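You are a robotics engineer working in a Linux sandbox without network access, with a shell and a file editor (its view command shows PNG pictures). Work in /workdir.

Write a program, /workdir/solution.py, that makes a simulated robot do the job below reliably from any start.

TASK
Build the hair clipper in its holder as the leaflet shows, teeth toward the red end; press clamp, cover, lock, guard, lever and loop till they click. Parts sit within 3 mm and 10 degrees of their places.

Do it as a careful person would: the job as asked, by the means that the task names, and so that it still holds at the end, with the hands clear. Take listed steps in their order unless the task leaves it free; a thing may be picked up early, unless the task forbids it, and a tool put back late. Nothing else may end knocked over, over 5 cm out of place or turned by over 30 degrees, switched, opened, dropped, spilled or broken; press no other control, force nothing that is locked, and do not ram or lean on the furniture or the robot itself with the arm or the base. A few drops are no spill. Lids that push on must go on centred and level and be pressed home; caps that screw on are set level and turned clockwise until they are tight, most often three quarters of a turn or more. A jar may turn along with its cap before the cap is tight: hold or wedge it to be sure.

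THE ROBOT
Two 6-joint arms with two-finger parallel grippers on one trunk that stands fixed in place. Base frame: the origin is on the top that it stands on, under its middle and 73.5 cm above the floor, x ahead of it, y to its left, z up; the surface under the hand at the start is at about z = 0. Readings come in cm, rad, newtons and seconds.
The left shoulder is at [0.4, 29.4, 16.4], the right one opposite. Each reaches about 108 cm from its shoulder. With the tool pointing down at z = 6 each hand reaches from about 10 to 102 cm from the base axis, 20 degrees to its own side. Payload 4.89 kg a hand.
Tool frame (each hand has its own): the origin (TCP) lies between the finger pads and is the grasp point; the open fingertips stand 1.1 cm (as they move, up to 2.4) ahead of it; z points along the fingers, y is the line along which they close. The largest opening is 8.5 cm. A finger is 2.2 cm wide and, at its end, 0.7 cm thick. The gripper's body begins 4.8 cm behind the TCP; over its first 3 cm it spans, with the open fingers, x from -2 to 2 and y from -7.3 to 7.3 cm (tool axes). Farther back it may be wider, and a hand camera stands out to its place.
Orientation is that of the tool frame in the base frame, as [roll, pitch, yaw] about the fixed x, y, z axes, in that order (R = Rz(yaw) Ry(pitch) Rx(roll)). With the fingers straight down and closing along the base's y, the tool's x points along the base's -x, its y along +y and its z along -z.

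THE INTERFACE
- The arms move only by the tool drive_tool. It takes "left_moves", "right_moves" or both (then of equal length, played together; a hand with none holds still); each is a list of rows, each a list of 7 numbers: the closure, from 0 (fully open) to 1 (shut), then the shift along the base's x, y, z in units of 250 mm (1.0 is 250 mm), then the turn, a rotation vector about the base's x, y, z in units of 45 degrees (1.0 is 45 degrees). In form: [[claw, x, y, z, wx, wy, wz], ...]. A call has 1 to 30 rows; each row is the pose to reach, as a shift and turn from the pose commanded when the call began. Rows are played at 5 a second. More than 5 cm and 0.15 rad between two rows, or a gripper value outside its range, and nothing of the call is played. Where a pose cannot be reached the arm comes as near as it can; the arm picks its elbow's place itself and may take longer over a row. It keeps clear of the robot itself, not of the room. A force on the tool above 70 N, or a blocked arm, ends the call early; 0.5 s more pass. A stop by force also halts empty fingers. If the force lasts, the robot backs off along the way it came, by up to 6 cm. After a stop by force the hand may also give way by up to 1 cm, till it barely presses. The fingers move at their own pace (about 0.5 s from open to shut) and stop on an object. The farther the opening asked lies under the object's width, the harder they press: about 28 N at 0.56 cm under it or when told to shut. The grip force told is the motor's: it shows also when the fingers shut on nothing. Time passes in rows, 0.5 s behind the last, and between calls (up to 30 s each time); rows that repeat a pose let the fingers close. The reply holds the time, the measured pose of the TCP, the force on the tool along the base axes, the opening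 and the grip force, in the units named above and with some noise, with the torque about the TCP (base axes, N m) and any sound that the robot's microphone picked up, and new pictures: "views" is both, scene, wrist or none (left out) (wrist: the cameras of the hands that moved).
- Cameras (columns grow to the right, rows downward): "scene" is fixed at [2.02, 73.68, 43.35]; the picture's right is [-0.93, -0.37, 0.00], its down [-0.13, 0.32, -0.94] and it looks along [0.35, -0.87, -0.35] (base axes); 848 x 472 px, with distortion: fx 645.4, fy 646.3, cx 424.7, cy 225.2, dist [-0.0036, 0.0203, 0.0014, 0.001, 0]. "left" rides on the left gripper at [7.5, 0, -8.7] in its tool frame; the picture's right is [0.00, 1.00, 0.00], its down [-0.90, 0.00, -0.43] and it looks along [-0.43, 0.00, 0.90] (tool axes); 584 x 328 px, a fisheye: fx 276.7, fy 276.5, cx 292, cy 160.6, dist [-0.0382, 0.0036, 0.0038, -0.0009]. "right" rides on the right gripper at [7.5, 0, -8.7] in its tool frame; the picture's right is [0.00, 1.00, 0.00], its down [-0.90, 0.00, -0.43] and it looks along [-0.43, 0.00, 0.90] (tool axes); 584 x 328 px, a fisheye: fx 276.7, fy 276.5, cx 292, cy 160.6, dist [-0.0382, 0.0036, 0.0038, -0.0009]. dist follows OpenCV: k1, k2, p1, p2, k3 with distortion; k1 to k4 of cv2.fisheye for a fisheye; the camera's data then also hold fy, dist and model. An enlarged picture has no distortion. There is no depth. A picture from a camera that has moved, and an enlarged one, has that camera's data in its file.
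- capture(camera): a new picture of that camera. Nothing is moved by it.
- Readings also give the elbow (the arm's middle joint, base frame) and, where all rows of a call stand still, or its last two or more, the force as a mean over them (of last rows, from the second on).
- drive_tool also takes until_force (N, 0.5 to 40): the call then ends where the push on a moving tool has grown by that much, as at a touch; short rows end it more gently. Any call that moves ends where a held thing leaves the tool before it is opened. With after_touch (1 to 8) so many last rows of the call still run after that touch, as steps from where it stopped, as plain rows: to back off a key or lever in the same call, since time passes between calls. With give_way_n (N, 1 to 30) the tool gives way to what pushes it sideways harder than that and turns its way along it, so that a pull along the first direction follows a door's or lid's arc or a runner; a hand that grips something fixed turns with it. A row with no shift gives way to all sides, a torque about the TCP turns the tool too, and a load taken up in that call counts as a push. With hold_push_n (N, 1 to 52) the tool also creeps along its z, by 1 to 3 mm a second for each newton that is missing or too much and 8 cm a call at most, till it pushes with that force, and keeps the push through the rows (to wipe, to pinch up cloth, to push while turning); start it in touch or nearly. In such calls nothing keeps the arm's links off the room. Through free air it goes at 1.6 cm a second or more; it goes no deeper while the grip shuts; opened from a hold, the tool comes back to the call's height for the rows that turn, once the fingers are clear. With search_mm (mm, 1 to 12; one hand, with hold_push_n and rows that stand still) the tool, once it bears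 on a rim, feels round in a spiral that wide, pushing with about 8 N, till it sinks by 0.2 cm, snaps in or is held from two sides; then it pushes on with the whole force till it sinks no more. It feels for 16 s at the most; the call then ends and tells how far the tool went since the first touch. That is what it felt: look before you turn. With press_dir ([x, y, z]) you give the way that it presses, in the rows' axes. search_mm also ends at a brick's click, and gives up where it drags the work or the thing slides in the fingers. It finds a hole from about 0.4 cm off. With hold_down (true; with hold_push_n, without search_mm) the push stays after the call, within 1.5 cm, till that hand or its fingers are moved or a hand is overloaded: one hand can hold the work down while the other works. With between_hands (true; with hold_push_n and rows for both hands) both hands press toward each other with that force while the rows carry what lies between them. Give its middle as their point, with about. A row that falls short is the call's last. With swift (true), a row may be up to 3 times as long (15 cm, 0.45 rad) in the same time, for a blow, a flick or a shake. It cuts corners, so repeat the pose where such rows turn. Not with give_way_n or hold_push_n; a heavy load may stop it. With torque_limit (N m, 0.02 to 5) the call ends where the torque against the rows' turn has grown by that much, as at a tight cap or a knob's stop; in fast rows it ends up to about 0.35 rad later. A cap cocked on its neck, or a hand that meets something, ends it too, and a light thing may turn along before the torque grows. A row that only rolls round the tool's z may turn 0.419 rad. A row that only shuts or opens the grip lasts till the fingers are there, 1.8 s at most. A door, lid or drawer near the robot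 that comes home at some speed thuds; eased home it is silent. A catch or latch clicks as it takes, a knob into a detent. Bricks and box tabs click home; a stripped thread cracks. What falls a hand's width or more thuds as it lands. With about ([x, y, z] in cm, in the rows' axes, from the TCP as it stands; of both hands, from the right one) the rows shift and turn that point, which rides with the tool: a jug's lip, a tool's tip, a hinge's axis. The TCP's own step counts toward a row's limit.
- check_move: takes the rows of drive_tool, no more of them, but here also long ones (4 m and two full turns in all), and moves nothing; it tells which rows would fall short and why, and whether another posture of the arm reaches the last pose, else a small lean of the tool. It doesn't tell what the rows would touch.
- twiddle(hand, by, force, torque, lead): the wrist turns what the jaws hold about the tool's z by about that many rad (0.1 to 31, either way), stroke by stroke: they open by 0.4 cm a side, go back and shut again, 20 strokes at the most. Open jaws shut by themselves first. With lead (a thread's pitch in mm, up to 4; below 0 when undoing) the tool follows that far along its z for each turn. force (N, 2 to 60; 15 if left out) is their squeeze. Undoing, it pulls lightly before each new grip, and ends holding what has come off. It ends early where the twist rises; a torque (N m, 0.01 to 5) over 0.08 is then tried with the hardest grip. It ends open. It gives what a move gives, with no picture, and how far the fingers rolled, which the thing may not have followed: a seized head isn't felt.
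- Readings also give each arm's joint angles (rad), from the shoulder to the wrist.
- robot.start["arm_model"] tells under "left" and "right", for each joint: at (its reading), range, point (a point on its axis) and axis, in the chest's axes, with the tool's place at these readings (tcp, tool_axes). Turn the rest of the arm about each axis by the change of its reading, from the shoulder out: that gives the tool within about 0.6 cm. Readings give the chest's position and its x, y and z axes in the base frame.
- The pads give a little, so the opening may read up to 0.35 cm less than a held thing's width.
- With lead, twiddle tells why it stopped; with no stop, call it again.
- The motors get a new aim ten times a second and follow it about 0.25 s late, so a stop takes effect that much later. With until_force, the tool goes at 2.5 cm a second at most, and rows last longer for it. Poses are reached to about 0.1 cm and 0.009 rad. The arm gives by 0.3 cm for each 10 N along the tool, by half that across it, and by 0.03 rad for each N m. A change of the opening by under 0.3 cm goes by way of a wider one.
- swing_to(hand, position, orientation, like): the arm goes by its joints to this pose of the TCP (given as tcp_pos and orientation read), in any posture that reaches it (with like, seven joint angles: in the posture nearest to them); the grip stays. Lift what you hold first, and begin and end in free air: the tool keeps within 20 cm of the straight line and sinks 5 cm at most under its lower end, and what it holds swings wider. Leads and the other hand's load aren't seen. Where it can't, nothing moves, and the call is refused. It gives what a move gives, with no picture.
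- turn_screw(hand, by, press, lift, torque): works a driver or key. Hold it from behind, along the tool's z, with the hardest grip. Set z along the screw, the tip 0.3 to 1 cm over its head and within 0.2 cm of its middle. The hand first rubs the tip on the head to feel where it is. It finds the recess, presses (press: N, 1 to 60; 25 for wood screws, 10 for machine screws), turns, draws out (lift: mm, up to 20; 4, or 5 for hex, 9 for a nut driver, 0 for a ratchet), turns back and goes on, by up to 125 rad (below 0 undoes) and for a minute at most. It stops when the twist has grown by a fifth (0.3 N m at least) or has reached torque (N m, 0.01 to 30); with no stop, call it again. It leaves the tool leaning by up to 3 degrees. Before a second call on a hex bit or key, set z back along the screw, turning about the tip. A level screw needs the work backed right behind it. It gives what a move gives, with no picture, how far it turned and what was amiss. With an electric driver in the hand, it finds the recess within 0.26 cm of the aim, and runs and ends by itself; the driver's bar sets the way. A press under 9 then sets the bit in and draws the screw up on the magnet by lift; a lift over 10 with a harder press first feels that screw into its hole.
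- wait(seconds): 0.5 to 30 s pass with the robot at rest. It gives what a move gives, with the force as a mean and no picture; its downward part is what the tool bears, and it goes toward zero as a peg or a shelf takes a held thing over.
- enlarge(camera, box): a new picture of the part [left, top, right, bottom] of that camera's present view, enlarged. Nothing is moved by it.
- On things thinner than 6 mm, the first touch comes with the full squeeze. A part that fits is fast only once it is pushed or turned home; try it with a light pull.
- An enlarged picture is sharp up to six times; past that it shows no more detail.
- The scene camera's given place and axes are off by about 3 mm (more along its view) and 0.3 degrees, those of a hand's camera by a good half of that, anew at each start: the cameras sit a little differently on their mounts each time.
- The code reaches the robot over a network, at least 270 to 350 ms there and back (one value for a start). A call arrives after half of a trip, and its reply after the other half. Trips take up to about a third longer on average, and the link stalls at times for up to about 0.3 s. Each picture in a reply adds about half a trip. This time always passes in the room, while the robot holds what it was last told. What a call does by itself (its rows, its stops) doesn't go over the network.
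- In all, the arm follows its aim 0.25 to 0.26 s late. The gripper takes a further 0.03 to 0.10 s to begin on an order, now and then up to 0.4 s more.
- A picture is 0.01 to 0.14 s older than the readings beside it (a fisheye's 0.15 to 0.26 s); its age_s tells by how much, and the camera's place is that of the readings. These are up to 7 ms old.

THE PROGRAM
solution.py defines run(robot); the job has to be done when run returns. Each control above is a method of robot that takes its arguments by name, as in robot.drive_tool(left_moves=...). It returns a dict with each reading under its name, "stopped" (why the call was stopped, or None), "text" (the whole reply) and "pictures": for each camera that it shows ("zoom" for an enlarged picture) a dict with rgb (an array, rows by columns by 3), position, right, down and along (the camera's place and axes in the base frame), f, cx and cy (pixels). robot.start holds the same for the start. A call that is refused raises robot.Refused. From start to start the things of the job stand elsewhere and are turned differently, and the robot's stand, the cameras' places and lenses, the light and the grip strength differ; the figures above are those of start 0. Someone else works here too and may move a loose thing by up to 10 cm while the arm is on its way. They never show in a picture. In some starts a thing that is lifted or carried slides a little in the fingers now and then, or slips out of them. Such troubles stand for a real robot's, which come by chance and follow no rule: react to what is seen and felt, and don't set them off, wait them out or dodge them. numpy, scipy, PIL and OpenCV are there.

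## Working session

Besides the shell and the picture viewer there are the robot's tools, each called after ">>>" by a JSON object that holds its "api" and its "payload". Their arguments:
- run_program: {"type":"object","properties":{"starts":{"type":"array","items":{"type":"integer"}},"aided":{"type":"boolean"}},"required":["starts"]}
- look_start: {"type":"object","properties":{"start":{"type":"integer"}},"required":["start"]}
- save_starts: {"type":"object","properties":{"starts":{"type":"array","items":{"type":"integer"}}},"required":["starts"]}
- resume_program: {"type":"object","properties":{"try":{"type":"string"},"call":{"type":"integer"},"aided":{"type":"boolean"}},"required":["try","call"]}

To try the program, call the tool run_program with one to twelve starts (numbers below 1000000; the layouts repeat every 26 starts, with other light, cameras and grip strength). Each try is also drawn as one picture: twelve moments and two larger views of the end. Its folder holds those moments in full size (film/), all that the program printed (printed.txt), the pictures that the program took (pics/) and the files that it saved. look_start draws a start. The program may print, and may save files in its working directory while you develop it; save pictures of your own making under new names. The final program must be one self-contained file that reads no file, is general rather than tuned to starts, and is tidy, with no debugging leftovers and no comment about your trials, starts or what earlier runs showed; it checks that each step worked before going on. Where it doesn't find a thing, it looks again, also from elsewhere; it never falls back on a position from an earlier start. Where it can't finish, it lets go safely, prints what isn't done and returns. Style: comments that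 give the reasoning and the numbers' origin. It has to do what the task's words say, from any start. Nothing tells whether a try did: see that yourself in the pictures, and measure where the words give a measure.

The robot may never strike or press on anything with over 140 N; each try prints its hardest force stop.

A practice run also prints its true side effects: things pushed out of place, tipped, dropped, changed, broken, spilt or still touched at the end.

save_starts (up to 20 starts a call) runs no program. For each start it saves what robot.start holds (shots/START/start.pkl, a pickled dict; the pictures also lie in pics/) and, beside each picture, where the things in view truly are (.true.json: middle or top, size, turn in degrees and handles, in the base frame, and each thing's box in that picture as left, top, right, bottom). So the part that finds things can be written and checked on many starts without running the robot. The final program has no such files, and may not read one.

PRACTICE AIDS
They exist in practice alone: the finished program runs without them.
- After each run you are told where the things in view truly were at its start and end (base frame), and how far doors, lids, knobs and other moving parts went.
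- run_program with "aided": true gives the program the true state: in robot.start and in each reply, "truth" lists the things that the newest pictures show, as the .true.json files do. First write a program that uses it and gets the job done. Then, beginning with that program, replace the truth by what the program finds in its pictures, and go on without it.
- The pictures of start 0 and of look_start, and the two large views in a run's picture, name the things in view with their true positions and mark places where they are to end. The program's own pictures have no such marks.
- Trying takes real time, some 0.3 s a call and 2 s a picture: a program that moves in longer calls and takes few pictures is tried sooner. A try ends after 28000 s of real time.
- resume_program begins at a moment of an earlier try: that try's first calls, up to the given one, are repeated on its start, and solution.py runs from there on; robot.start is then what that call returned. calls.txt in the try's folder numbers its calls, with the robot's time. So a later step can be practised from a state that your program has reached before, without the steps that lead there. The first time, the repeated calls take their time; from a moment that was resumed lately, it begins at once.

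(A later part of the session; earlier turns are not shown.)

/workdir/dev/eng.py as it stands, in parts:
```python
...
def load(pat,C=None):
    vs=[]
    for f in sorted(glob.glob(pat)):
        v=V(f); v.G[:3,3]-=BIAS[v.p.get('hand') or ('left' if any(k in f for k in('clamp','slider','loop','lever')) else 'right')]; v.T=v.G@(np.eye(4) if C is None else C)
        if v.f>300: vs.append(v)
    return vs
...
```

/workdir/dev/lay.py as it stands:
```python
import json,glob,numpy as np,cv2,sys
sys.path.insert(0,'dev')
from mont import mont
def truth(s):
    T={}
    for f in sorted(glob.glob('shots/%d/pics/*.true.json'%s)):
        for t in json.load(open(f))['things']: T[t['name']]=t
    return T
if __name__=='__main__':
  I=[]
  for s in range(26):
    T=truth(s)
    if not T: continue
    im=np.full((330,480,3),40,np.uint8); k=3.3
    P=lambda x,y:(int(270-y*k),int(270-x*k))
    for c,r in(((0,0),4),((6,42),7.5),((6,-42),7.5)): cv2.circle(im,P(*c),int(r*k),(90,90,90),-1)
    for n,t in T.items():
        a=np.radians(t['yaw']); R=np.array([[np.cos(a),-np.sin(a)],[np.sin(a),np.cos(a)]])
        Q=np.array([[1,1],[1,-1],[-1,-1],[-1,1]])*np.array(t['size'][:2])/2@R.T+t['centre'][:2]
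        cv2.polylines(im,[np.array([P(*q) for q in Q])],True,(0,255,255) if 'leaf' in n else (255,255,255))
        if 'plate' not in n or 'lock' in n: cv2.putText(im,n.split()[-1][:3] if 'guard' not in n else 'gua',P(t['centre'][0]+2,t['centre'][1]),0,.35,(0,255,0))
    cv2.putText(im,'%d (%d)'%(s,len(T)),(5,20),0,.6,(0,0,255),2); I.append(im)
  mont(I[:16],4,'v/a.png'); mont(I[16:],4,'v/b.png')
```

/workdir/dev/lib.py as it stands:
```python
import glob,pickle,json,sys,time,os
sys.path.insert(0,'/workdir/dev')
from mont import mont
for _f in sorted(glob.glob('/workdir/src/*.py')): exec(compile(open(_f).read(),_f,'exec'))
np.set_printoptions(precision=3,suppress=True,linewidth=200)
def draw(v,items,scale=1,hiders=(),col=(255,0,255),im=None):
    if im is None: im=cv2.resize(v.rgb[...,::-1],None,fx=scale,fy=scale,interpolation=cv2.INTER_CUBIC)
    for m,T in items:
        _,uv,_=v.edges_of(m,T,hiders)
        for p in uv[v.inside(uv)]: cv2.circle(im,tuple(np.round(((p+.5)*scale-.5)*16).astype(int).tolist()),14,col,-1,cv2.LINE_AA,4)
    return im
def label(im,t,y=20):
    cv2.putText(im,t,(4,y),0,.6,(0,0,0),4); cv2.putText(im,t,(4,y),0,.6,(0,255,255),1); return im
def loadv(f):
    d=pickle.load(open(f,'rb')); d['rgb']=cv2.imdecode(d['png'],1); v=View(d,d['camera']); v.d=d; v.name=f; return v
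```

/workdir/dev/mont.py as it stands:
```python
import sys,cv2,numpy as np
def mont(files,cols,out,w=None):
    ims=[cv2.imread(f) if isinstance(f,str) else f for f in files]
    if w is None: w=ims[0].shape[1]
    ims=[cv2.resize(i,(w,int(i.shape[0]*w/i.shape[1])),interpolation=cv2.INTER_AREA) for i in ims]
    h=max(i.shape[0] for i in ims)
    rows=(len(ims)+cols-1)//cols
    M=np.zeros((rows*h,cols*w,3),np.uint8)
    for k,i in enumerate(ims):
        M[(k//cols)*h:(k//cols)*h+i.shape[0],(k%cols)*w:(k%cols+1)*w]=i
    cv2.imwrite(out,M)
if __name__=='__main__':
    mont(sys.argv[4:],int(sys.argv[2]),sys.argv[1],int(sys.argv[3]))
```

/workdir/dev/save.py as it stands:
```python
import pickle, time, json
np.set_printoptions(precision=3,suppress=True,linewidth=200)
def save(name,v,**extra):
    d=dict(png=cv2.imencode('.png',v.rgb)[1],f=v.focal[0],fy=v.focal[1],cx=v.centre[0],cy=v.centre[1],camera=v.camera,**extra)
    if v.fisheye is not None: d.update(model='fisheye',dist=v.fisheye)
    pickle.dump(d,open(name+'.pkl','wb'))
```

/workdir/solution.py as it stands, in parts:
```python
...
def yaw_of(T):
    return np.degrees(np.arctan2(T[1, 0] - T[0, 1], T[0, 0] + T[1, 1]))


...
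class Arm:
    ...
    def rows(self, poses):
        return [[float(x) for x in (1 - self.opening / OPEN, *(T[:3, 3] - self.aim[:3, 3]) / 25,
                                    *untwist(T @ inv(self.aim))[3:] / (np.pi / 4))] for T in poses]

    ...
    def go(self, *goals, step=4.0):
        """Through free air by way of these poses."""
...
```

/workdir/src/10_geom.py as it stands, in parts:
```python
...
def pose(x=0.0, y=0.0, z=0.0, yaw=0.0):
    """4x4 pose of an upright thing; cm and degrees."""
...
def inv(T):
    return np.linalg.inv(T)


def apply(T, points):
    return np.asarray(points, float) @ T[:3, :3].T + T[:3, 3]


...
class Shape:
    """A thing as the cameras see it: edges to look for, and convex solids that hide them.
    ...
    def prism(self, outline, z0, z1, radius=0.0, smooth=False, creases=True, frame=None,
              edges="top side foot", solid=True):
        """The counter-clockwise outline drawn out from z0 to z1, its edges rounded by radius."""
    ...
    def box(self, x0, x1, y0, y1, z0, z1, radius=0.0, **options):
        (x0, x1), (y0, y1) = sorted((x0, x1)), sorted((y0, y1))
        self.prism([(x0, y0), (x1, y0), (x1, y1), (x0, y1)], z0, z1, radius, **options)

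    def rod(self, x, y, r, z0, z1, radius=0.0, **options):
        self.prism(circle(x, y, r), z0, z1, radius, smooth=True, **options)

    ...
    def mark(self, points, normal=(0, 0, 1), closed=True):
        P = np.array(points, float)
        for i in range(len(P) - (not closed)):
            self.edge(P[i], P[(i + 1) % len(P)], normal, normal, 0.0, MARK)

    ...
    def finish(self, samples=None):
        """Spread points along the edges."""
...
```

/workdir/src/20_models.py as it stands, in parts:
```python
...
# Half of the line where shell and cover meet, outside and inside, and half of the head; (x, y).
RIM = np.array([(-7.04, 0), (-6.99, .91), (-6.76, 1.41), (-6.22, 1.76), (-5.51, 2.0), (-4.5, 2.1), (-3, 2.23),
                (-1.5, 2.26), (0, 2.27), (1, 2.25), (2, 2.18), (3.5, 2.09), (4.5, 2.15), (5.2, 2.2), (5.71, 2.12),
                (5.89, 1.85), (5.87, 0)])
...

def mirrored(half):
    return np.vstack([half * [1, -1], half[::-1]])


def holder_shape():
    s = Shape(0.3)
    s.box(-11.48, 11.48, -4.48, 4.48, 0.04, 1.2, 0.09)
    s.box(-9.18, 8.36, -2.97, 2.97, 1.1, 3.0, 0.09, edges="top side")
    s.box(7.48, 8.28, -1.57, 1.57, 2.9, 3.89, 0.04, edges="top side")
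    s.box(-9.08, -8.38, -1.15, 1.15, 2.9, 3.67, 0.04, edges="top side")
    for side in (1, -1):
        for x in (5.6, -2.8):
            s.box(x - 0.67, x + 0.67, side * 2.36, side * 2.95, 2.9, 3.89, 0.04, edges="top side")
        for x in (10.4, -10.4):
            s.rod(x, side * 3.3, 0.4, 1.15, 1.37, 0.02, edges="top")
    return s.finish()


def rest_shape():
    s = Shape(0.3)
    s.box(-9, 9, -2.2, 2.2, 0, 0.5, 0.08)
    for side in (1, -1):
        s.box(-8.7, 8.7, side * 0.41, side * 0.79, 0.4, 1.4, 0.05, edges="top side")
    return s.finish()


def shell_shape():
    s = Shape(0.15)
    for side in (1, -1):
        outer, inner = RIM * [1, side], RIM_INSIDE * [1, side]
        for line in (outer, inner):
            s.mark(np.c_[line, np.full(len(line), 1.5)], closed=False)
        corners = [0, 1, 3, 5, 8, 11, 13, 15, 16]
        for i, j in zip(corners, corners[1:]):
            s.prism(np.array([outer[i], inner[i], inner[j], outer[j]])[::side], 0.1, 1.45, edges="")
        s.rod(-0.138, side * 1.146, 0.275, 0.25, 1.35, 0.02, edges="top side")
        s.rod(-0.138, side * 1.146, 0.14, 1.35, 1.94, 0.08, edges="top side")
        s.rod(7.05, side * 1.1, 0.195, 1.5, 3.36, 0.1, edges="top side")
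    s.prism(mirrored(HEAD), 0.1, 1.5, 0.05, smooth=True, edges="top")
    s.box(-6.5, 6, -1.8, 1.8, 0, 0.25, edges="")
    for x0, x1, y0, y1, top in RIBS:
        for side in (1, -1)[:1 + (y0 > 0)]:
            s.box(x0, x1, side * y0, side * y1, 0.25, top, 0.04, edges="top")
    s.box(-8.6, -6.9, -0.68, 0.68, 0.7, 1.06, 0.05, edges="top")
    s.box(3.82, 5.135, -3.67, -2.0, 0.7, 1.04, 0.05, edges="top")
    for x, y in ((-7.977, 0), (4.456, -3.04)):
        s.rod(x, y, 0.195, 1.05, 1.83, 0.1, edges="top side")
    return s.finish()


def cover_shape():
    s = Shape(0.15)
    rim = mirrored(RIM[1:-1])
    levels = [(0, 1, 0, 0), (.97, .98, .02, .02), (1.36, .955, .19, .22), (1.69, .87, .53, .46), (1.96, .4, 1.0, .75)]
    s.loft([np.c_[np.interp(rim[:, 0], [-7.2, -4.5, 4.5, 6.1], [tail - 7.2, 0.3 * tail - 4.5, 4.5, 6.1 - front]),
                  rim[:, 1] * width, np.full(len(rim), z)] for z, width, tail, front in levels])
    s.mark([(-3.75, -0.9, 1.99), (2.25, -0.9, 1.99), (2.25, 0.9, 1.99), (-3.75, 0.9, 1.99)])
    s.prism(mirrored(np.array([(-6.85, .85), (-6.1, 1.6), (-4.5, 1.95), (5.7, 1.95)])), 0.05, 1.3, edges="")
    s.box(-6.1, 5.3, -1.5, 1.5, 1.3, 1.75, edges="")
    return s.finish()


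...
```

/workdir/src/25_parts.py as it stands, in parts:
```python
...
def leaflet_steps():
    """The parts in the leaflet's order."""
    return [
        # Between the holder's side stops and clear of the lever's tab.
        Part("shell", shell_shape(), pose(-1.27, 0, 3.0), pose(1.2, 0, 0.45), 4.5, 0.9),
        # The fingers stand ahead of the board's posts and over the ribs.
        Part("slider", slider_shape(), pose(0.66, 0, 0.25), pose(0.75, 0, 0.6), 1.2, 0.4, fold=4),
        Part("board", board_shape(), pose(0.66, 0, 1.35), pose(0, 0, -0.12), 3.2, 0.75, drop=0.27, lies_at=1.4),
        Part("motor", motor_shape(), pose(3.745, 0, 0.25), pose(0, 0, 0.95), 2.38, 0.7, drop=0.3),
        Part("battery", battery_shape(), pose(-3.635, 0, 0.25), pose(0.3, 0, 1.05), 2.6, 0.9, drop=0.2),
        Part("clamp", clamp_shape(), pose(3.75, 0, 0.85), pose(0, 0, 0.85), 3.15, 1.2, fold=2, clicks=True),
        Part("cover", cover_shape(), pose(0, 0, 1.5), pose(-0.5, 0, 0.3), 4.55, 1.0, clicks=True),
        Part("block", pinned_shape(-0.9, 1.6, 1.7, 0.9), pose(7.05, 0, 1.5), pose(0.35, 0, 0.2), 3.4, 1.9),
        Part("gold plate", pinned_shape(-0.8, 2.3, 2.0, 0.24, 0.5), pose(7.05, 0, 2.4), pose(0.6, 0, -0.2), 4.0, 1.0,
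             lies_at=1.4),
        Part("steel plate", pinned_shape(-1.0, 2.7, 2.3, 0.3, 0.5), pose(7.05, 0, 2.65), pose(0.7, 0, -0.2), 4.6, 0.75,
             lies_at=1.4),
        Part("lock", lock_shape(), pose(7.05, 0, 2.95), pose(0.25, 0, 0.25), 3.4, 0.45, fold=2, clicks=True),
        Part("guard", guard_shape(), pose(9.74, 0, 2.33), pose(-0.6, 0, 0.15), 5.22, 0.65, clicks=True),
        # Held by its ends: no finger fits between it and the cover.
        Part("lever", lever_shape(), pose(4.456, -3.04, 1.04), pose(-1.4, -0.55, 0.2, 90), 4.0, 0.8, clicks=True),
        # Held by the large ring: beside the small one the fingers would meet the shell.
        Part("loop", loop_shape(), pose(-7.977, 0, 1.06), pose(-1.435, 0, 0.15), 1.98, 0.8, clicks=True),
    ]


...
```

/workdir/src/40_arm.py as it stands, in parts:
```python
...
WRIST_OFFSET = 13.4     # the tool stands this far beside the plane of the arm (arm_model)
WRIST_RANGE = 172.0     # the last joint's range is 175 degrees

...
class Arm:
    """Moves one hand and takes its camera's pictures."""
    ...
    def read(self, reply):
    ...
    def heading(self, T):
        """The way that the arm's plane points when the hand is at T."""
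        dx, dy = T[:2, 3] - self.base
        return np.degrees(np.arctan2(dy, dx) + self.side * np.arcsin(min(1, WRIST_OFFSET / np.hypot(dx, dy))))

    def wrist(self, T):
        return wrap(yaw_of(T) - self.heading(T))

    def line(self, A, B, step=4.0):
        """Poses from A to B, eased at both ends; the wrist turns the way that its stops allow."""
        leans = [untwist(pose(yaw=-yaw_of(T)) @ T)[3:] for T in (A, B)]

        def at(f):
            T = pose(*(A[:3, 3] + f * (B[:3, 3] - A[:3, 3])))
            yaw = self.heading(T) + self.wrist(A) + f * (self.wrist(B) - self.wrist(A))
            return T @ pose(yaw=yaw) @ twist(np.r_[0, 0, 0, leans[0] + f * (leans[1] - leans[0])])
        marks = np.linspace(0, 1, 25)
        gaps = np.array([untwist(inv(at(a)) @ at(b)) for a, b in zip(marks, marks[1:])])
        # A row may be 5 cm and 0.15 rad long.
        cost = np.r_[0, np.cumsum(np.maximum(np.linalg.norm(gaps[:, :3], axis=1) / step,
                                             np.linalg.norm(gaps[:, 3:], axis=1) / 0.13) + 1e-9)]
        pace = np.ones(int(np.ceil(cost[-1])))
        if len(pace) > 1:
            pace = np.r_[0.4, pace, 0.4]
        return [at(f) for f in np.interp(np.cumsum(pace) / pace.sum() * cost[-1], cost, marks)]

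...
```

```bash
cd /workdir && python - <<'E'
s=open('src/20_models.py').read()
a=s.index('RIM = np'); b=s.index('def mirrored')
s=s[:a]+'''RIM = np.array([(-7.06, 0), (-7.01, .91), (-6.77, 1.42), (-6.23, 1.77), (-5.51, 2.0), (-4.5, 2.11), (-3, 2.24),
                (-1.5, 2.27), (0, 2.27), (1, 2.26), (2, 2.18), (3.5, 2.1), (4.5, 2.15), (5.2, 2.2), (5.71, 2.13),
                (5.89, 1.85), (5.87, 0)])
RIM_INSIDE = np.array([(-6.74, 0), (-6.72, .81), (-6.53, 1.22), (-6.08, 1.5), (-5.46, 1.7), (-4.5, 1.8), (-3, 1.93),
                       (-1.5, 1.97), (0, 1.97), (1, 1.96), (2, 1.88), (3.5, 1.79), (4.5, 1.85), (5.2, 1.88),
                       (5.51, 1.76), (5.64, 1.3), (5.66, 0)])
HEAD = np.array([(5.85, 1.62), (5.96, 2.03), (6.38, 2.23), (7, 2.25), (7.71, 2.21), (8.26, 2.09), (8.59, 1.69),
                 (8.64, 1.0)])
# The shell's ribs as (x0, x1, y0, y1, top); one with y0 > 0 has a twin on the other side.
RIBS = [(-6.34, -6.1, -.7, .7, 1.0), (-3.74, -2.15, 1.35, 1.59, 1.0), (-1.2, -.95, -.8, .8, 1.2),
        (-.29, 0, -.5, .5, .71), (.36, 1.05, .65, .84, .71), (1.3, 1.59, -.5, .5, .71), (2.04, 2.29, -.79, .79, .91),
        (2.95, 4.54, 1.24, 1.65, 1.0), (5.2, 5.44, .7, 1.3, .91), (-5.04, -4.65, 1.56, 1.72, 2.0),
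        (5.15, 5.54, 1.66, 1.82, 2.0)]


'''+s[b:]
a=s.index('def holder_shape'); b=s.index('def rest_shape')
s=s[:a]+'''def holder_shape():
    s = Shape(0.3)
    s.box(-11.48, 11.48, -4.48, 4.48, 0, 1.175, 0.09)
    s.box(-9.18, 8.36, -2.97, 2.97, 1.1, 2.975, 0.09, edges="top side")
    s.box(7.48, 8.28, -1.57, 1.57, 2.9, 3.86, 0.04, edges="top side")
    s.box(-9.08, -8.38, -1.15, 1.15, 2.9, 3.64, 0.04, edges="top side")
    for side in (1, -1):
        for x in (5.6, -2.8):
            s.box(x - 0.67, x + 0.67, side * 2.36, side * 2.95, 2.9, 3.87, 0.04, edges="top side")
        for x in (10.4, -10.4):
            s.rod(x, side * 3.3, 0.4, 1.15, 1.35, 0.02, edges="top")
    return s.finish()


'''+s[b:]
a=s.index('def shell_shape'); b=s.index('def cover_shape')
s=s[:a]+'''def shell_shape():
    s = Shape(0.15)
    for side in (1, -1):
        outer, inner = RIM * [1, side], RIM_INSIDE * [1, side]
        for line in (outer, inner):
            s.mark(np.c_[line, np.full(len(line), 1.61)], closed=False)
        corners = [0, 1, 3, 5, 8, 11, 13, 15, 16]
        for i, j in zip(corners, corners[1:]):
            s.prism(np.array([outer[i], inner[i], inner[j], outer[j]])[::side], 0.1, 1.57, edges="")
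        s.rod(-0.15, side * 1.15, 0.275, 0.4, 1.47, 0.02, edges="top side")
        s.rod(-0.15, side * 1.15, 0.148, 1.47, 2.04, 0.1, creases=False, edges="top side")
        s.rod(7.05, side * 1.1, 0.195, 1.6, 3.49, 0.18, creases=False, edges="top side")
    s.prism(mirrored(HEAD), 0.1, 1.61, 0.05, smooth=True, edges="top")
    s.box(-6.5, 6, -1.8, 1.8, 0, 0.3, edges="")
    for x0, x1, y0, y1, top in RIBS:
        for side in (1, -1)[:1 + (y0 > 0)]:
            s.box(x0, x1, side * y0, side * y1, 0.35, top, 0.04, edges="top")
    s.box(-8.6, -6.9, -0.67, 0.67, 0.8, 1.16, 0.05, edges="top")
    s.box(3.8, 5.13, -3.67, -2.0, 0.8, 1.16, 0.05, edges="top")
    for x, y in ((-8.0, 0), (4.45, -3.05)):
        s.rod(x, y, 0.195, 1.16, 1.94, 0.18, creases=False, edges="top side")
    return s.finish()


'''+s[b:]
open('src/20_models.py','w').write(s)
s=open('src/25_parts.py').read()
for a,b in [('pose(-1.27, 0, 3.0), pose(1.2, 0, 0.45)','pose(-1.25, 0, 3.0), pose(1.2, 0, 0.55)'),('pose(0.66, 0, 0.25), pose(0.75, 0, 0.6), 1.2, 0.4','pose(0.65, 0, 0.38), pose(0.75, 0, 0.62), 1.2, 0.35'),
('pose(0.66, 0, 1.35)','pose(0.65, 0, 1.47)'),('pose(3.745, 0, 0.25)','pose(3.75, 0, 0.38)'),('pose(-3.635, 0, 0.25)','pose(-3.65, 0, 0.38)'),('pose(3.75, 0, 0.85)','pose(3.75, 0, 1.0)'),('pose(0, 0, 1.5)','pose(0, 0, 1.6)'),('pose(7.05, 0, 1.5)','pose(7.05, 0, 1.6)'),('pose(7.05, 0, 2.4)','pose(7.05, 0, 2.5)'),('pose(7.05, 0, 2.65)','pose(7.05, 0, 2.75)'),('pose(7.05, 0, 2.95)','pose(7.05, 0, 3.05)'),('pose(9.74, 0, 2.33)','pose(9.74, 0, 2.43)'),('pose(4.456, -3.04, 1.04)','pose(4.45, -3.05, 1.16)'),('pose(-7.977, 0, 1.06)','pose(-8.0, 0, 1.16)')]:
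    assert a in s,a; s=s.replace(a,b)
open('src/25_parts.py','w').write(s)
s=open('src/40_arm.py').read()
s=s.replace('''    def line(self, A, B''','''    def balls(self, T, opening):
        """Hand and arm at T as balls (x, y, z, radius), the hand's first; None where the arm can't reach."""
        hand = [(0, 0, z, 4.3) for z in (9, 13, 17, 21, 25)] + [(-8.2, 0, 9.5, 3.3)]
        for side in (1, -1):
            hand += [(0, side * (opening / 2 + 0.3), z, 1.2) for z in (-1.2, 0.5)]
            hand += [(0, side * (opening / 2 + 1.5), 2.8, 2.0), (0, side * (4.2 + 0.12 * opening), 6.2, 2.3)]
        hand = np.array(hand, float)
        hand[:, :3] = apply(T, hand[:, :3])
        # Link lengths are those of arm_model: 24.2 and 10 to the wrist, forearm 39.2, upper arm 42.5.
        head = apply(T, [0, 0, 24.2])
        plane = pose(*self.base, 16.4, self.heading(pose(*head)))
        x, _, z = apply(inv(plane), head) - [10, 0, 0]
        span = np.hypot(x, z)
        if not 15 < span < 80.5:
            return None
        rise = np.arctan2(z, x) + np.arccos((span ** 2 + 42.5 ** 2 - 39.2 ** 2) / (2 * span * 42.5))
        ex, ez, y = 42.5 * np.cos(rise), 42.5 * np.sin(rise), -self.side * WRIST_OFFSET
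        joints = np.array([(x + 10, y, z, 4.5), (x, y, z, 5), (x, 0, z, 4.5), (ex, 0, ez, 5.5), (ex, y, ez, 6.5),
                           (0, y, 0, 6.5), (0, 0, 0, 7), (0, 0, -14, 7)])
        links = np.vstack([np.linspace(a, b, 2 + int(np.linalg.norm(b - a) / 5)) for a, b in zip(joints, joints[1:])])
        links[:, :3] = apply(plane, links[:, :3])
        return np.vstack([hand, links])

    def line(self, A, B''')
s=s.replace("WRIST_RANGE = 172.0 ","HAND_BALLS = 14\nWRIST_RANGE = 172.0 ")
open('src/40_arm.py','w').write(s)
E
cat > dev/fake.py <<'E'
from lib import *
from lay import truth
class Fake:
    def __init__(s,n=0): s.start=pickle.load(open('/workdir/shots/%d/start.pkl'%n,'rb'))
NAMES={'shell':'open clipper shell','slider':'switch slider','board':'circuit board','motor':'clipper motor','battery':'battery pack','clamp':'motor clamp','cover':'clipper cover','block':'drive block','gold plate':'gold comb plate','steel plate':'steel comb plate','lock':'plate lock','guard':'grey guard comb','lever':'taper lever','loop':'hanging loop'}
def tp(t,part): return pose(*t['centre'][:2],t['foot_top_z'][0],t['yaw'])@pose(-part.shape.middle[0],-part.shape.middle[1])
E
cat > dev/t3.py <<'E'
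import sys;sys.path.insert(0,'dev')
from fake import *
r=Fake(); L,R=Arm(r,'left'),Arm(r,'right'); parts=leaflet_steps()
print(L.balls(L.pose,8.5)[[14,-1]],L.reply['left_elbow'])
def leaf(b,T):
    p=apply(inv(T),b[:,:3]) # y = depth (yaw -90 -> +y local is +x world)
    d=np.max([-(p[:,1]+9.65)*.866+p[:,2]*.5,(p[:,1]-9.65)*.989+p[:,2]*.149,p[:,2]-26.5],0); e=abs(p[:,0])-21
    return (np.where((d>0)&(e>0),np.hypot(d,e),np.maximum(d,e))-b[:,3]).min()
def gap(a,b): return (np.linalg.norm(a[:,None,:3]-b[None,:,:3],axis=2)-a[:,3:]-b[:,3]).min()
def park(a,h,f,z):
    T=pose(*a.base,0,-a.side*h)@pose(f,-a.side*13.4,z); return T
PK=[(0,38,55),(15,36,58),(-15,38,55),(-30,38,55),(30,36,60)]
Q=[]
for s in range(26):
    T=truth(s)
    if not T: continue
    leafs=[pose(*t['centre'][:2],0,t['yaw']) for n,t in T.items() if 'leaflet' in n]
    for p in parts:
        if NAMES[p.name] not in T: continue
        P=tp(T[NAMES[p.name]],p); o=[]
        for a,b in((L,R),(R,L)):
            for k in range(p.fold):
                for f in (0,180)[:1+(p.fold==1 or p.name=='lock')]:
                    G=P@pose(yaw=360*k/p.fold)@p.grip@pose(yaw=f); B=a.balls(G,p.width+1.2)
                    rr=np.hypot(*(G[:2,3]-a.base))
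                    if B is None or rr<26 or abs(a.wrist(G))>172: continue
                    ped=gap(B,np.array([(0,0,z,5) for z in(2,6,10,14)]))
                    o.append((min(leaf(B,x) for x in leafs),ped,[gap(B,b.balls(park(b,*q),8.5)) for q in PK],a.name,rr,G,p.width+1.2))
        good=[x for x in o if x[0]>.7 and x[1]>1 and x[2][0]>1.5]
        if not good:
            print(s,p.name,P[:2,3].round(0),[(x[3][0],round(x[4]),'leaf %.1f ped %.1f'%x[:2],np.round(x[2]).astype(int).tolist()) for x in sorted(o,key=lambda x:-min(x[0],x[1],max(x[2])))[:2]])
            Q+=[(s,p.name,x[3],x[5].tolist(),x[6],x[1],x[2][0]) for x in o if x[0]>0]
open('dev/q.txt','w').write(repr(json.loads(json.dumps(Q)))); print(len(Q))
E
python dev/t3.py
```

```text
[[55.83   5.484 54.6    4.5  ]
 [ 6.    42.     2.4    7.   ]] [16.04, 36.83, 57.15]
0 lock [ 30. -48.] []
2 motor [8. 1.] [('l', 41, 'leaf 30.3 ped -4.1', [13, 14, 13, 15, 16]), ('r', 44, 'leaf 30.3 ped -4.1', [16, 17, 16, 17, 19])]
2 lock [ 11. -18.] [('l', 61, 'leaf 26.5 ped 7.6', [1, 3, 0, 1, 6]), ('l', 61, 'leaf 26.8 ped 7.7', [0, 3, -1, 0, 6])]
2 guard [ 20. -34.] [('l', 77, 'leaf 22.0 ped 16.1', [1, 4, -2, -5, 4]), ('l', 77, 'leaf 22.0 ped 16.1', [-2, 0, -4, -5, 2])]
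4 slider [18. 30.] [('r', 74, 'leaf 26.3 ped 18.3', [0, 3, -3, -6, 5]), ('r', 73, 'leaf 28.4 ped 18.3', [1, 4, -2, -6, 4])]
4 block [12. 20.] [('r', 62, 'leaf 28.1 ped 8.7', [0, 2, -1, -1, 6]), ('r', 62, 'leaf 32.1 ped 8.7', [-1, 0, -1, -1, 2])]
5 block [ 7. -6.] [('l', 48, 'leaf 31.7 ped 0.2', [7, 8, 6, 8, 11]), ('r', 36, 'leaf 31.7 ped 0.2', [24, 25, 24, 25, 27])]
5 guard [ 20. -36.] [('l', 78, 'leaf 23.7 ped 15.5', [1, 4, -2, -5, 4]), ('l', 78, 'leaf 23.7 ped 15.5', [1, 1, -2, -5, 1])]
6 guard [ 19. -32.] [('l', 75, 'leaf 25.5 ped 17.6', [0, 2, -3, -5, 2])]
7 slider [11. 21.] [('r', 63, 'leaf 26.4 ped 9.0', [-2, 0, -3, -2, 3]), ('r', 64, 'leaf 28.2 ped 9.9', [-2, 1, -3, -3, 3])]
9 clamp [18. 30.] [('r', 74, 'leaf 26.4 ped 18.4', [1, 4, -2, -5, 5]), ('r', 74, 'leaf 26.4 ped 18.4', [-1, -1, -2, -5, -1])]
9 guard [ 15. -27.] [('l', 71, 'leaf 30.6 ped 15.1', [-2, 1, -5, -8, 4]), ('l', 71, 'leaf 30.6 ped 15.1', [-3, -2, -5, -8, -2])]
10 slider [47. 19.] [('l', 47, 'leaf -0.4 ped 17.7', [43, 38, 42, 41, 29]), ('r', 73, 'leaf -0.4 ped 17.5', [21, 24, 25, 22, 18])]
10 clamp [ 14. -21.] [('l', 63, 'leaf 23.5 ped 10.3', [0, 3, -1, -1, 7]), ('l', 63, 'leaf 23.5 ped 10.3', [-1, 2, -4, -6, 4])]
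10 lock [ 16. -32.] [('l', 75, 'leaf 21.7 ped 17.8', [-3, 0, -5, -7, 1]), ('l', 75, 'leaf 21.7 ped 17.8', [-1, 1, -4, -7, 1])]
10 guard [ 18. -39.] [('l', 82, 'leaf 20.9 ped 13.1', [-2, 1, -5, -8, 1]), ('l', 82, 'leaf 22.6 ped 13.1', [-5, -5, -5, -8, -5])]
12 block [10. -3.] [('l', 45, 'leaf 33.0 ped -1.2', [15, 16, 15, 16, 19]), ('r', 39, 'leaf 33.0 ped -1.2', [14, 16, 14, 16, 18])]
13 cover [ 12. -24.] [('l', 66, 'leaf 28.9 ped 11.6', [-3, 1, -5, -5, 4]), ('l', 66, 'leaf 32.7 ped 11.6', [-4, -3, -5, -5, -1])]
13 block [ 19. -31.] [('l', 74, 'leaf 27.2 ped 17.8', [1, 4, -2, -5, 5]), ('l', 74, 'leaf 27.2 ped 17.8', [1, 3, -2, -5, 3])]
14 motor [10. 29.] [('r', 71, 'leaf 28.2 ped 14.0', [-7, -4, -10, -8, -1])]
16 block [ 20. -38.] [('l', 81, 'leaf 24.8 ped 13.6', [1, 3, -3, -6, 3]), ('l', 81, 'leaf 26.8 ped 13.6', [-1, -1, -3, -6, -1])]
17 lever [18. 27.] [('r', 68, 'leaf 26.4 ped 14.7', [1, 5, -2, -3, 8]), ('r', 68, 'leaf 26.6 ped 14.7', [-2, 0, -5, -5, 2])]
18 loop [17. 43.] [('r', 84, 'leaf 26.4 ped 11.5', [-1, -1, -4, -8, -1]), ('r', 84, 'leaf 26.4 ped 11.5', [-1, -1, -4, -8, -1])]
19 battery [12. 29.] [('r', 71, 'leaf 31.4 ped 15.1', [-5, -1, -8, -9, 1]), ('r', 71, 'leaf 31.4 ped 15.1', [-5, -2, -8, -9, -2])]
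20 clamp [11. 17.] [('r', 59, 'leaf 29.0 ped 7.3', [1, 3, 1, 2, 6]), ('r', 59, 'leaf 29.0 ped 7.3', [-4, -2, -4, -2, 1])]
20 loop [18. 35.] [('r', 77, 'leaf 24.0 ped 16.9', [-1, 0, -4, -7, 0])]
22 battery [12. 25.] [('r', 67, 'leaf 21.0 ped 12.0', [-4, -1, -6, -6, 2]), ('r', 67, 'leaf 24.8 ped 12.0', [-4, -4, -6, -6, -2])]
23 lock [ 58. -31.] [('r', 54, 'leaf 0.6 ped 18.0', [44, 37, 45, 45, 29]), ('r', 54, 'leaf 0.6 ped 18.0', [44, 37, 45, 45, 29])]
24 shell [30. 48.] []
24 battery [13. 30.] [('r', 72, 'leaf 23.7 ped 16.9', [-3, 0, -6, -10, 2]), ('r', 72, 'leaf 26.4 ped 16.9', [-6, -6, -6, -10, -4])]
25 battery [19. 39.] [('r', 82, 'leaf 23.6 ped 13.6', [-1, -1, -4, -7, -1])]
25 block [ 52. -28.] [('l', 84, 'leaf 0.3 ped 14.1', [21, 24, 22, 23, 18]), ('l', 84, 'leaf 0.3 ped 14.1', [21, 24, 22, 23, 18])]
25 guard [ 17. -37.] [('l', 80, 'leaf 25.7 ped 14.8', [-3, 0, -7, -9, 0]), ('l', 80, 'leaf 27.0 ped 14.8', [-7, -7, -7, -9, -7])]
25 loop [ 4. 11.] [('l', 33, 'leaf 29.8 ped 0.5', [27, 27, 27, 29, 29]), ('l', 33, 'leaf 29.8 ped -5.4', [20, 21, 21, 24, 22])]
79
```

```bash
cd /workdir && cat > dev/t4.py <<'E'
exec(open('dev/t3.py').read().split('PK=')[0])
Q=eval(open('dev/q.txt').read()); res=[]
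for h in(0,15,30,45,60):
  for f in(18,24,32,40):
    for z in(45,55,62,68):
        worst={}
        for s,n,an,G,w,ped,_ in Q:
            a,b=(L,R) if an=='left' else (R,L); Bb=b.balls(park(b,h,f,z),8.5)
            if Bb is None: break
            G=np.array(G); g=min(gap(B,Bb) for B in[a.balls(pose(z=dz)@G,w) for dz in(0,9)] if B is not None)
            worst[s,n]=max(worst.get((s,n),-99),g)
        if worst: v=np.sort(list(worst.values())); res.append((v[:5].mean(),h,f,z,v[:5].round(1),Bb[:,0].min().round(),abs(Bb[:,1]).max().round(),park(R,h,f,z)[:3,3].round()))
for x in sorted(res,key=lambda x:-x[0])[:14]: print(x[1:])
E
python dev/t4.py
```

```text
[[55.83   5.484 54.6    4.5  ]
 [ 6.    42.     2.4    7.   ]] [16.04, 36.83, 57.15]
(60, 18, 45, array([-1.1, -0.5, -0.3,  0.3,  0.6]), np.float64(-19.0), np.float64(65.0), array([  3., -20.,  45.]))
(60, 18, 55, array([-1.1, -0.5, -0.3,  0.3,  0.6]), np.float64(-16.0), np.float64(60.0), array([  3., -20.,  55.]))
(60, 18, 62, array([-1.1, -0.5, -0.3,  0.3,  0.6]), np.float64(-14.0), np.float64(56.0), array([  3., -20.,  62.]))
(60, 18, 68, array([-1.1, -0.5, -0.3,  0.3,  0.6]), np.float64(-11.0), np.float64(51.0), array([  3., -20.,  68.]))
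(60, 24, 45, array([-1.1, -0.5, -0.3,  0.3,  0.6]), np.float64(-16.0), np.float64(61.0), array([  6., -15.,  45.]))
(60, 24, 55, array([-1.1, -0.5, -0.3,  0.3,  0.6]), np.float64(-14.0), np.float64(57.0), array([  6., -15.,  55.]))
(60, 24, 62, array([-1.1, -0.5, -0.3,  0.3,  0.6]), np.float64(-12.0), np.float64(53.0), array([  6., -15.,  62.]))
(60, 24, 68, array([-1.1, -0.5, -0.3,  0.3,  0.6]), np.float64(-9.0), np.float64(47.0), array([  6., -15.,  68.]))
(60, 32, 55, array([-1.1, -0.5, -0.3,  0.3,  0.6]), np.float64(-11.0), np.float64(51.0), array([10., -8., 55.]))
(60, 32, 62, array([-1.1, -0.5, -0.3,  0.3,  0.6]), np.float64(-8.0), np.float64(47.0), array([10., -8., 62.]))
(60, 32, 68, array([-1.1, -0.5, -0.3,  0.3,  0.6]), np.float64(-6.0), np.float64(42.0), array([10., -8., 68.]))
(60, 40, 55, array([-1.1, -0.5, -0.3,  0.3,  0.6]), np.float64(-7.0), np.float64(45.0), array([14., -1., 55.]))
(60, 40, 62, array([-1.1, -0.5, -0.3,  0.3,  0.6]), np.float64(-6.0), np.float64(42.0), array([14., -1., 62.]))
(60, 32, 45, array([-1.1, -0.5, -0.3, -0.1,  0.3]), np.float64(-13.0), np.float64(55.0), array([10., -8., 45.]))
```

```bash
cd /workdir && cat src/[0-4]*.py dev/save.py > solution.py; (echo "Q=$(cat dev/q.txt)"; cat <<'E'
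def park(a,h=45,f=26,z=60): return pose(*a.base,0,-a.side*h)@pose(f,-a.side*13.4,z)
def can(a,*goals):
    P=[a.aim]
    for g in goals: P+=a.line(P[-1],g)[::-3][::-1]
    r=a.robot.check_move(**{a.name+'_moves':a.rows(P[1:][-30:])}); t=r['text']
    return 'ok' if 'fall short' not in t else 'n=%d '%(len(P)-1)+t.split('short:')[1][:150].replace("the arm would meet",'').replace('no clear posture reaches the last pose from here','NO')
def run(robot):
    L,R=Arm(robot,'left'),Arm(robot,'right')
    for a in(L,R): a.go(pose(*a.pose[:2,3],34)); a.go(park(a)); print(a.reply[a.name+'_elbow'],a.joints)
    for a,b in((L,R),(R,L)):
        a.go(pose(35,0,25,-a.side*30))
        for s,n,an,G,w,ped,_ in Q:
            if an!=a.name: continue
            G=np.array(G); a.opening=w; B=a.balls(G,w); Bb=b.balls(b.pose,8.5)
            g=(np.linalg.norm(B[:,None,:3]-Bb[None,:,:3],axis=2)-B[:,3:]-Bb[:,3]).min()
            print(s,n,an[0],G[:2,3].round(),'yaw %.0f ped %.1f arm %.1f'%(yaw_of(G),ped,g),can(a,pose(z=9)@G,G))
        if a is R:
            a.go(pose(40,-35,15)); a.opening=4.5
            for r in(20,22,23,24,25,26,27):
                o=[]
                for wr in range(-150,180,60):
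                    G=pose(6+r,-42,2.6); G=G@pose(yaw=a.heading(G)+wr); c=can(a,pose(z=5)@G,G); o.append(c if c=='ok' else c.split('short by')[1][:5])
                print('r',r,o)
        a.go(park(a))
E
) >> solution.py
```

```text
(no output)
```

>>> {"api": "run_program", "payload": {"starts": [0]}}

```text
start 0: the program ran to its end; ended at 74 s after 130 calls; force stops 0; side effects: none; picture: runs/013_start0/film.png
truly, at the start (base frame, cm): open clipper shell middle [52.5, 25.4, 1.7], turned -164.0 degrees; switch slider middle [35.3, 14.6, 0.9], turned -106.0 degrees; circuit board middle [21.4, -25.0, 2.0], turned -73.0 degrees; battery pack middle [26.3, -14.7, 1.0], turned 99.0 degrees; clipper motor middle [44.0, -10.0, 0.9], turned -25.0 degrees; drive block middle [18.1, -10.9, 0.5], turned -77.0 degrees; gold comb plate middle [23.1, -30.4, 1.5], turned -73.0 degrees; steel comb plate middle [25.1, -36.9, 1.6], turned -73.0 degrees; motor clamp middle [31.2, 7.5, 0.8], turned -18.0 degrees; clipper cover middle [41.1, -36.8, 1.0], turned -123.0 degrees; plate lock middle [29.5, -47.7, 0.5], turned -117.0 degrees; grey guard comb middle [45.3, -23.8, 0.9], turned 85.0 degrees; taper lever middle [33.1, 22.4, 0.6], turned -147.0 degrees; hanging loop middle [20.6, 19.3, 0.5], turned 55.0 degrees; clipper leaflet middle [60.9, -9.5, 13.3], turned -90.0 degrees; ribbed rest middle [23.4, -31.3, 0.7], turned -73.0 degrees
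truly, at the end (base frame, cm): open clipper shell middle [52.5, 25.4, 1.7], turned -164.0 degrees; switch slider middle [35.3, 14.6, 0.9], turned -106.0 degrees; circuit board middle [21.4, -25.0, 2.0], turned -73.0 degrees; battery pack middle [26.3, -14.7, 1.0], turned 99.0 degrees; clipper motor middle [44.0, -10.0, 0.9], turned -25.0 degrees; drive block middle [18.1, -10.9, 0.5], turned -77.0 degrees; gold comb plate middle [23.1, -30.4, 1.5], turned -73.0 degrees; steel comb plate middle [25.1, -36.9, 1.6], turned -73.0 degrees; motor clamp middle [31.2, 7.5, 0.8], turned -18.0 degrees; clipper cover middle [41.1, -36.8, 1.0], turned -123.0 degrees; plate lock middle [29.5, -47.7, 0.5], turned -117.0 degrees; grey guard comb middle [45.3, -23.8, 0.9], turned 85.0 degrees; taper lever middle [33.1, 22.4, 0.6], turned -147.0 degrees; hanging loop middle [20.6, 19.3, 0.5], turned 55.0 degrees
2 block r [10. -3.] yaw -91 ped -1.2 arm 21.0 n=9  row 9 (row 9:  the robot's body; short by 3.2 cm and 0.0 rad; NO; it does with the to
12 block r [10. -3.] yaw 89 ped -1.2 arm 27.1 n=6  row 6 (row 6:  the robot's body; short by 3.2 cm and 0.0 rad; NO; it does with the to
14 motor r [10. 29.] yaw 81 ped 14.0 arm 1.1 n=7  row 5, 6, 7 (row 5:  the other arm; short by 2.9 cm and 0.052 rad; NO; it does with t
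17 lever r [18. 25.] yaw 138 ped 14.7 arm 9.1 ok
17 lever r [18. 25.] yaw -42 ped 14.7 arm 2.4 ok
18 loop r [18. 42.] yaw 119 ped 11.5 arm -1.0 n=7  row 5, 6, 7 (row 5:  the other arm; short by 4.1 cm and 0.122 rad; NO)
18 loop r [18. 42.] yaw -61 ped 11.5 arm -1.0 n=7  row 5, 6, 7 (row 5:  the other arm; short by 2.6 cm and 0.105 rad; NO)
19 battery r [12. 29.] yaw -93 ped 15.1 arm -1.8 n=9  row 7, 8, 9 (row 7:  the other arm; short by 0.5 cm and 0.035 rad; NO; it does with t
19 battery r [12. 29.] yaw 87 ped 15.1 arm 2.7 ok
20 clamp r [11. 17.] yaw -70 ped 7.3 arm 4.0 ok
20 clamp r [11. 17.] yaw 110 ped 7.3 arm 10.0 ok
20 loop r [17. 34.] yaw 65 ped 16.9 arm 0.4 n=7  row 5, 6, 7 (row 5:  the other arm; short by 2.1 cm and 0.017 rad; NO)
22 battery r [11. 25.] yaw -178 ped 12.0 arm 4.5 ok
22 battery r [11. 25.] yaw 2 ped 12.0 arm 1.2 n=6  row 6 (row 6:  the other arm; short by 3.0 cm and 0.0 rad; another posture of the arm reaches the last pose)
23 lock r [ 59. -31.] yaw -53 ped 18.0 arm 33.4 ok
23 lock r [ 59. -31.] yaw 127 ped 18.0 arm 33.4 ok
23 lock r [ 58. -31.] yaw 127 ped 18.0 arm 33.2 ok
23 lock r [ 58. -31.] yaw -53 ped 18.0 arm 33.2 ok
24 battery r [14. 30.] yaw -24 ped 16.9 arm -2.8 n=6  row 4, 5, 6 (row 4:  the other arm; short by 1.3 cm and 0.035 rad; NO; it does with t
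24 battery r [14. 30.] yaw 156 ped 16.9 arm 2.9 ok
25 battery r [19. 39.] yaw 77 ped 13.6 arm -0.5 n=7  row 5, 6, 7 (row 5:  the other arm; short by 3.5 cm and 0.052 rad; NO)
25 block r [ 52. -28.] yaw 141 ped 17.8 arm 31.1 ok
25 block r [ 52. -28.] yaw -39 ped 17.8 arm 31.1 ok
25 loop r [3. 9.] yaw 80 ped -5.4 arm 13.6 n=6  row 6 (row 6:  the robot's body; short by 3.5 cm and 0.0 rad; NO; it does with the to
r 20 [' 1.0 ', ' 0.9 ', ' 2.2 ', ' 2.0 ', ' 0.9 ', ' 4.5 ']
r 22 [' 0.8 ', ' 3.1 ', ' 3.2 ', ' 3.2 ', ' 3.2 ', ' 3.2 ']
r 23 [' 0.2 ', ' 2.5 ', ' 2.4 ', ' 2.4 ', ' 2.4 ', ' 2.3 ']
r 24 [' 0.2 ', ' 1.4 ', ' 1.3 ', ' 1.4 ', ' 1.4 ', ' 1.2 ']
r 25 [' 0.2 ', 'ok', 'ok', 'ok', 'ok', 'ok']
r 26 [' 0.2 ', 'ok', 'ok', 'ok', 'ok', 'ok']
r 27 ['ok', 'ok', 'ok', 'ok', 'ok', 'ok']
```

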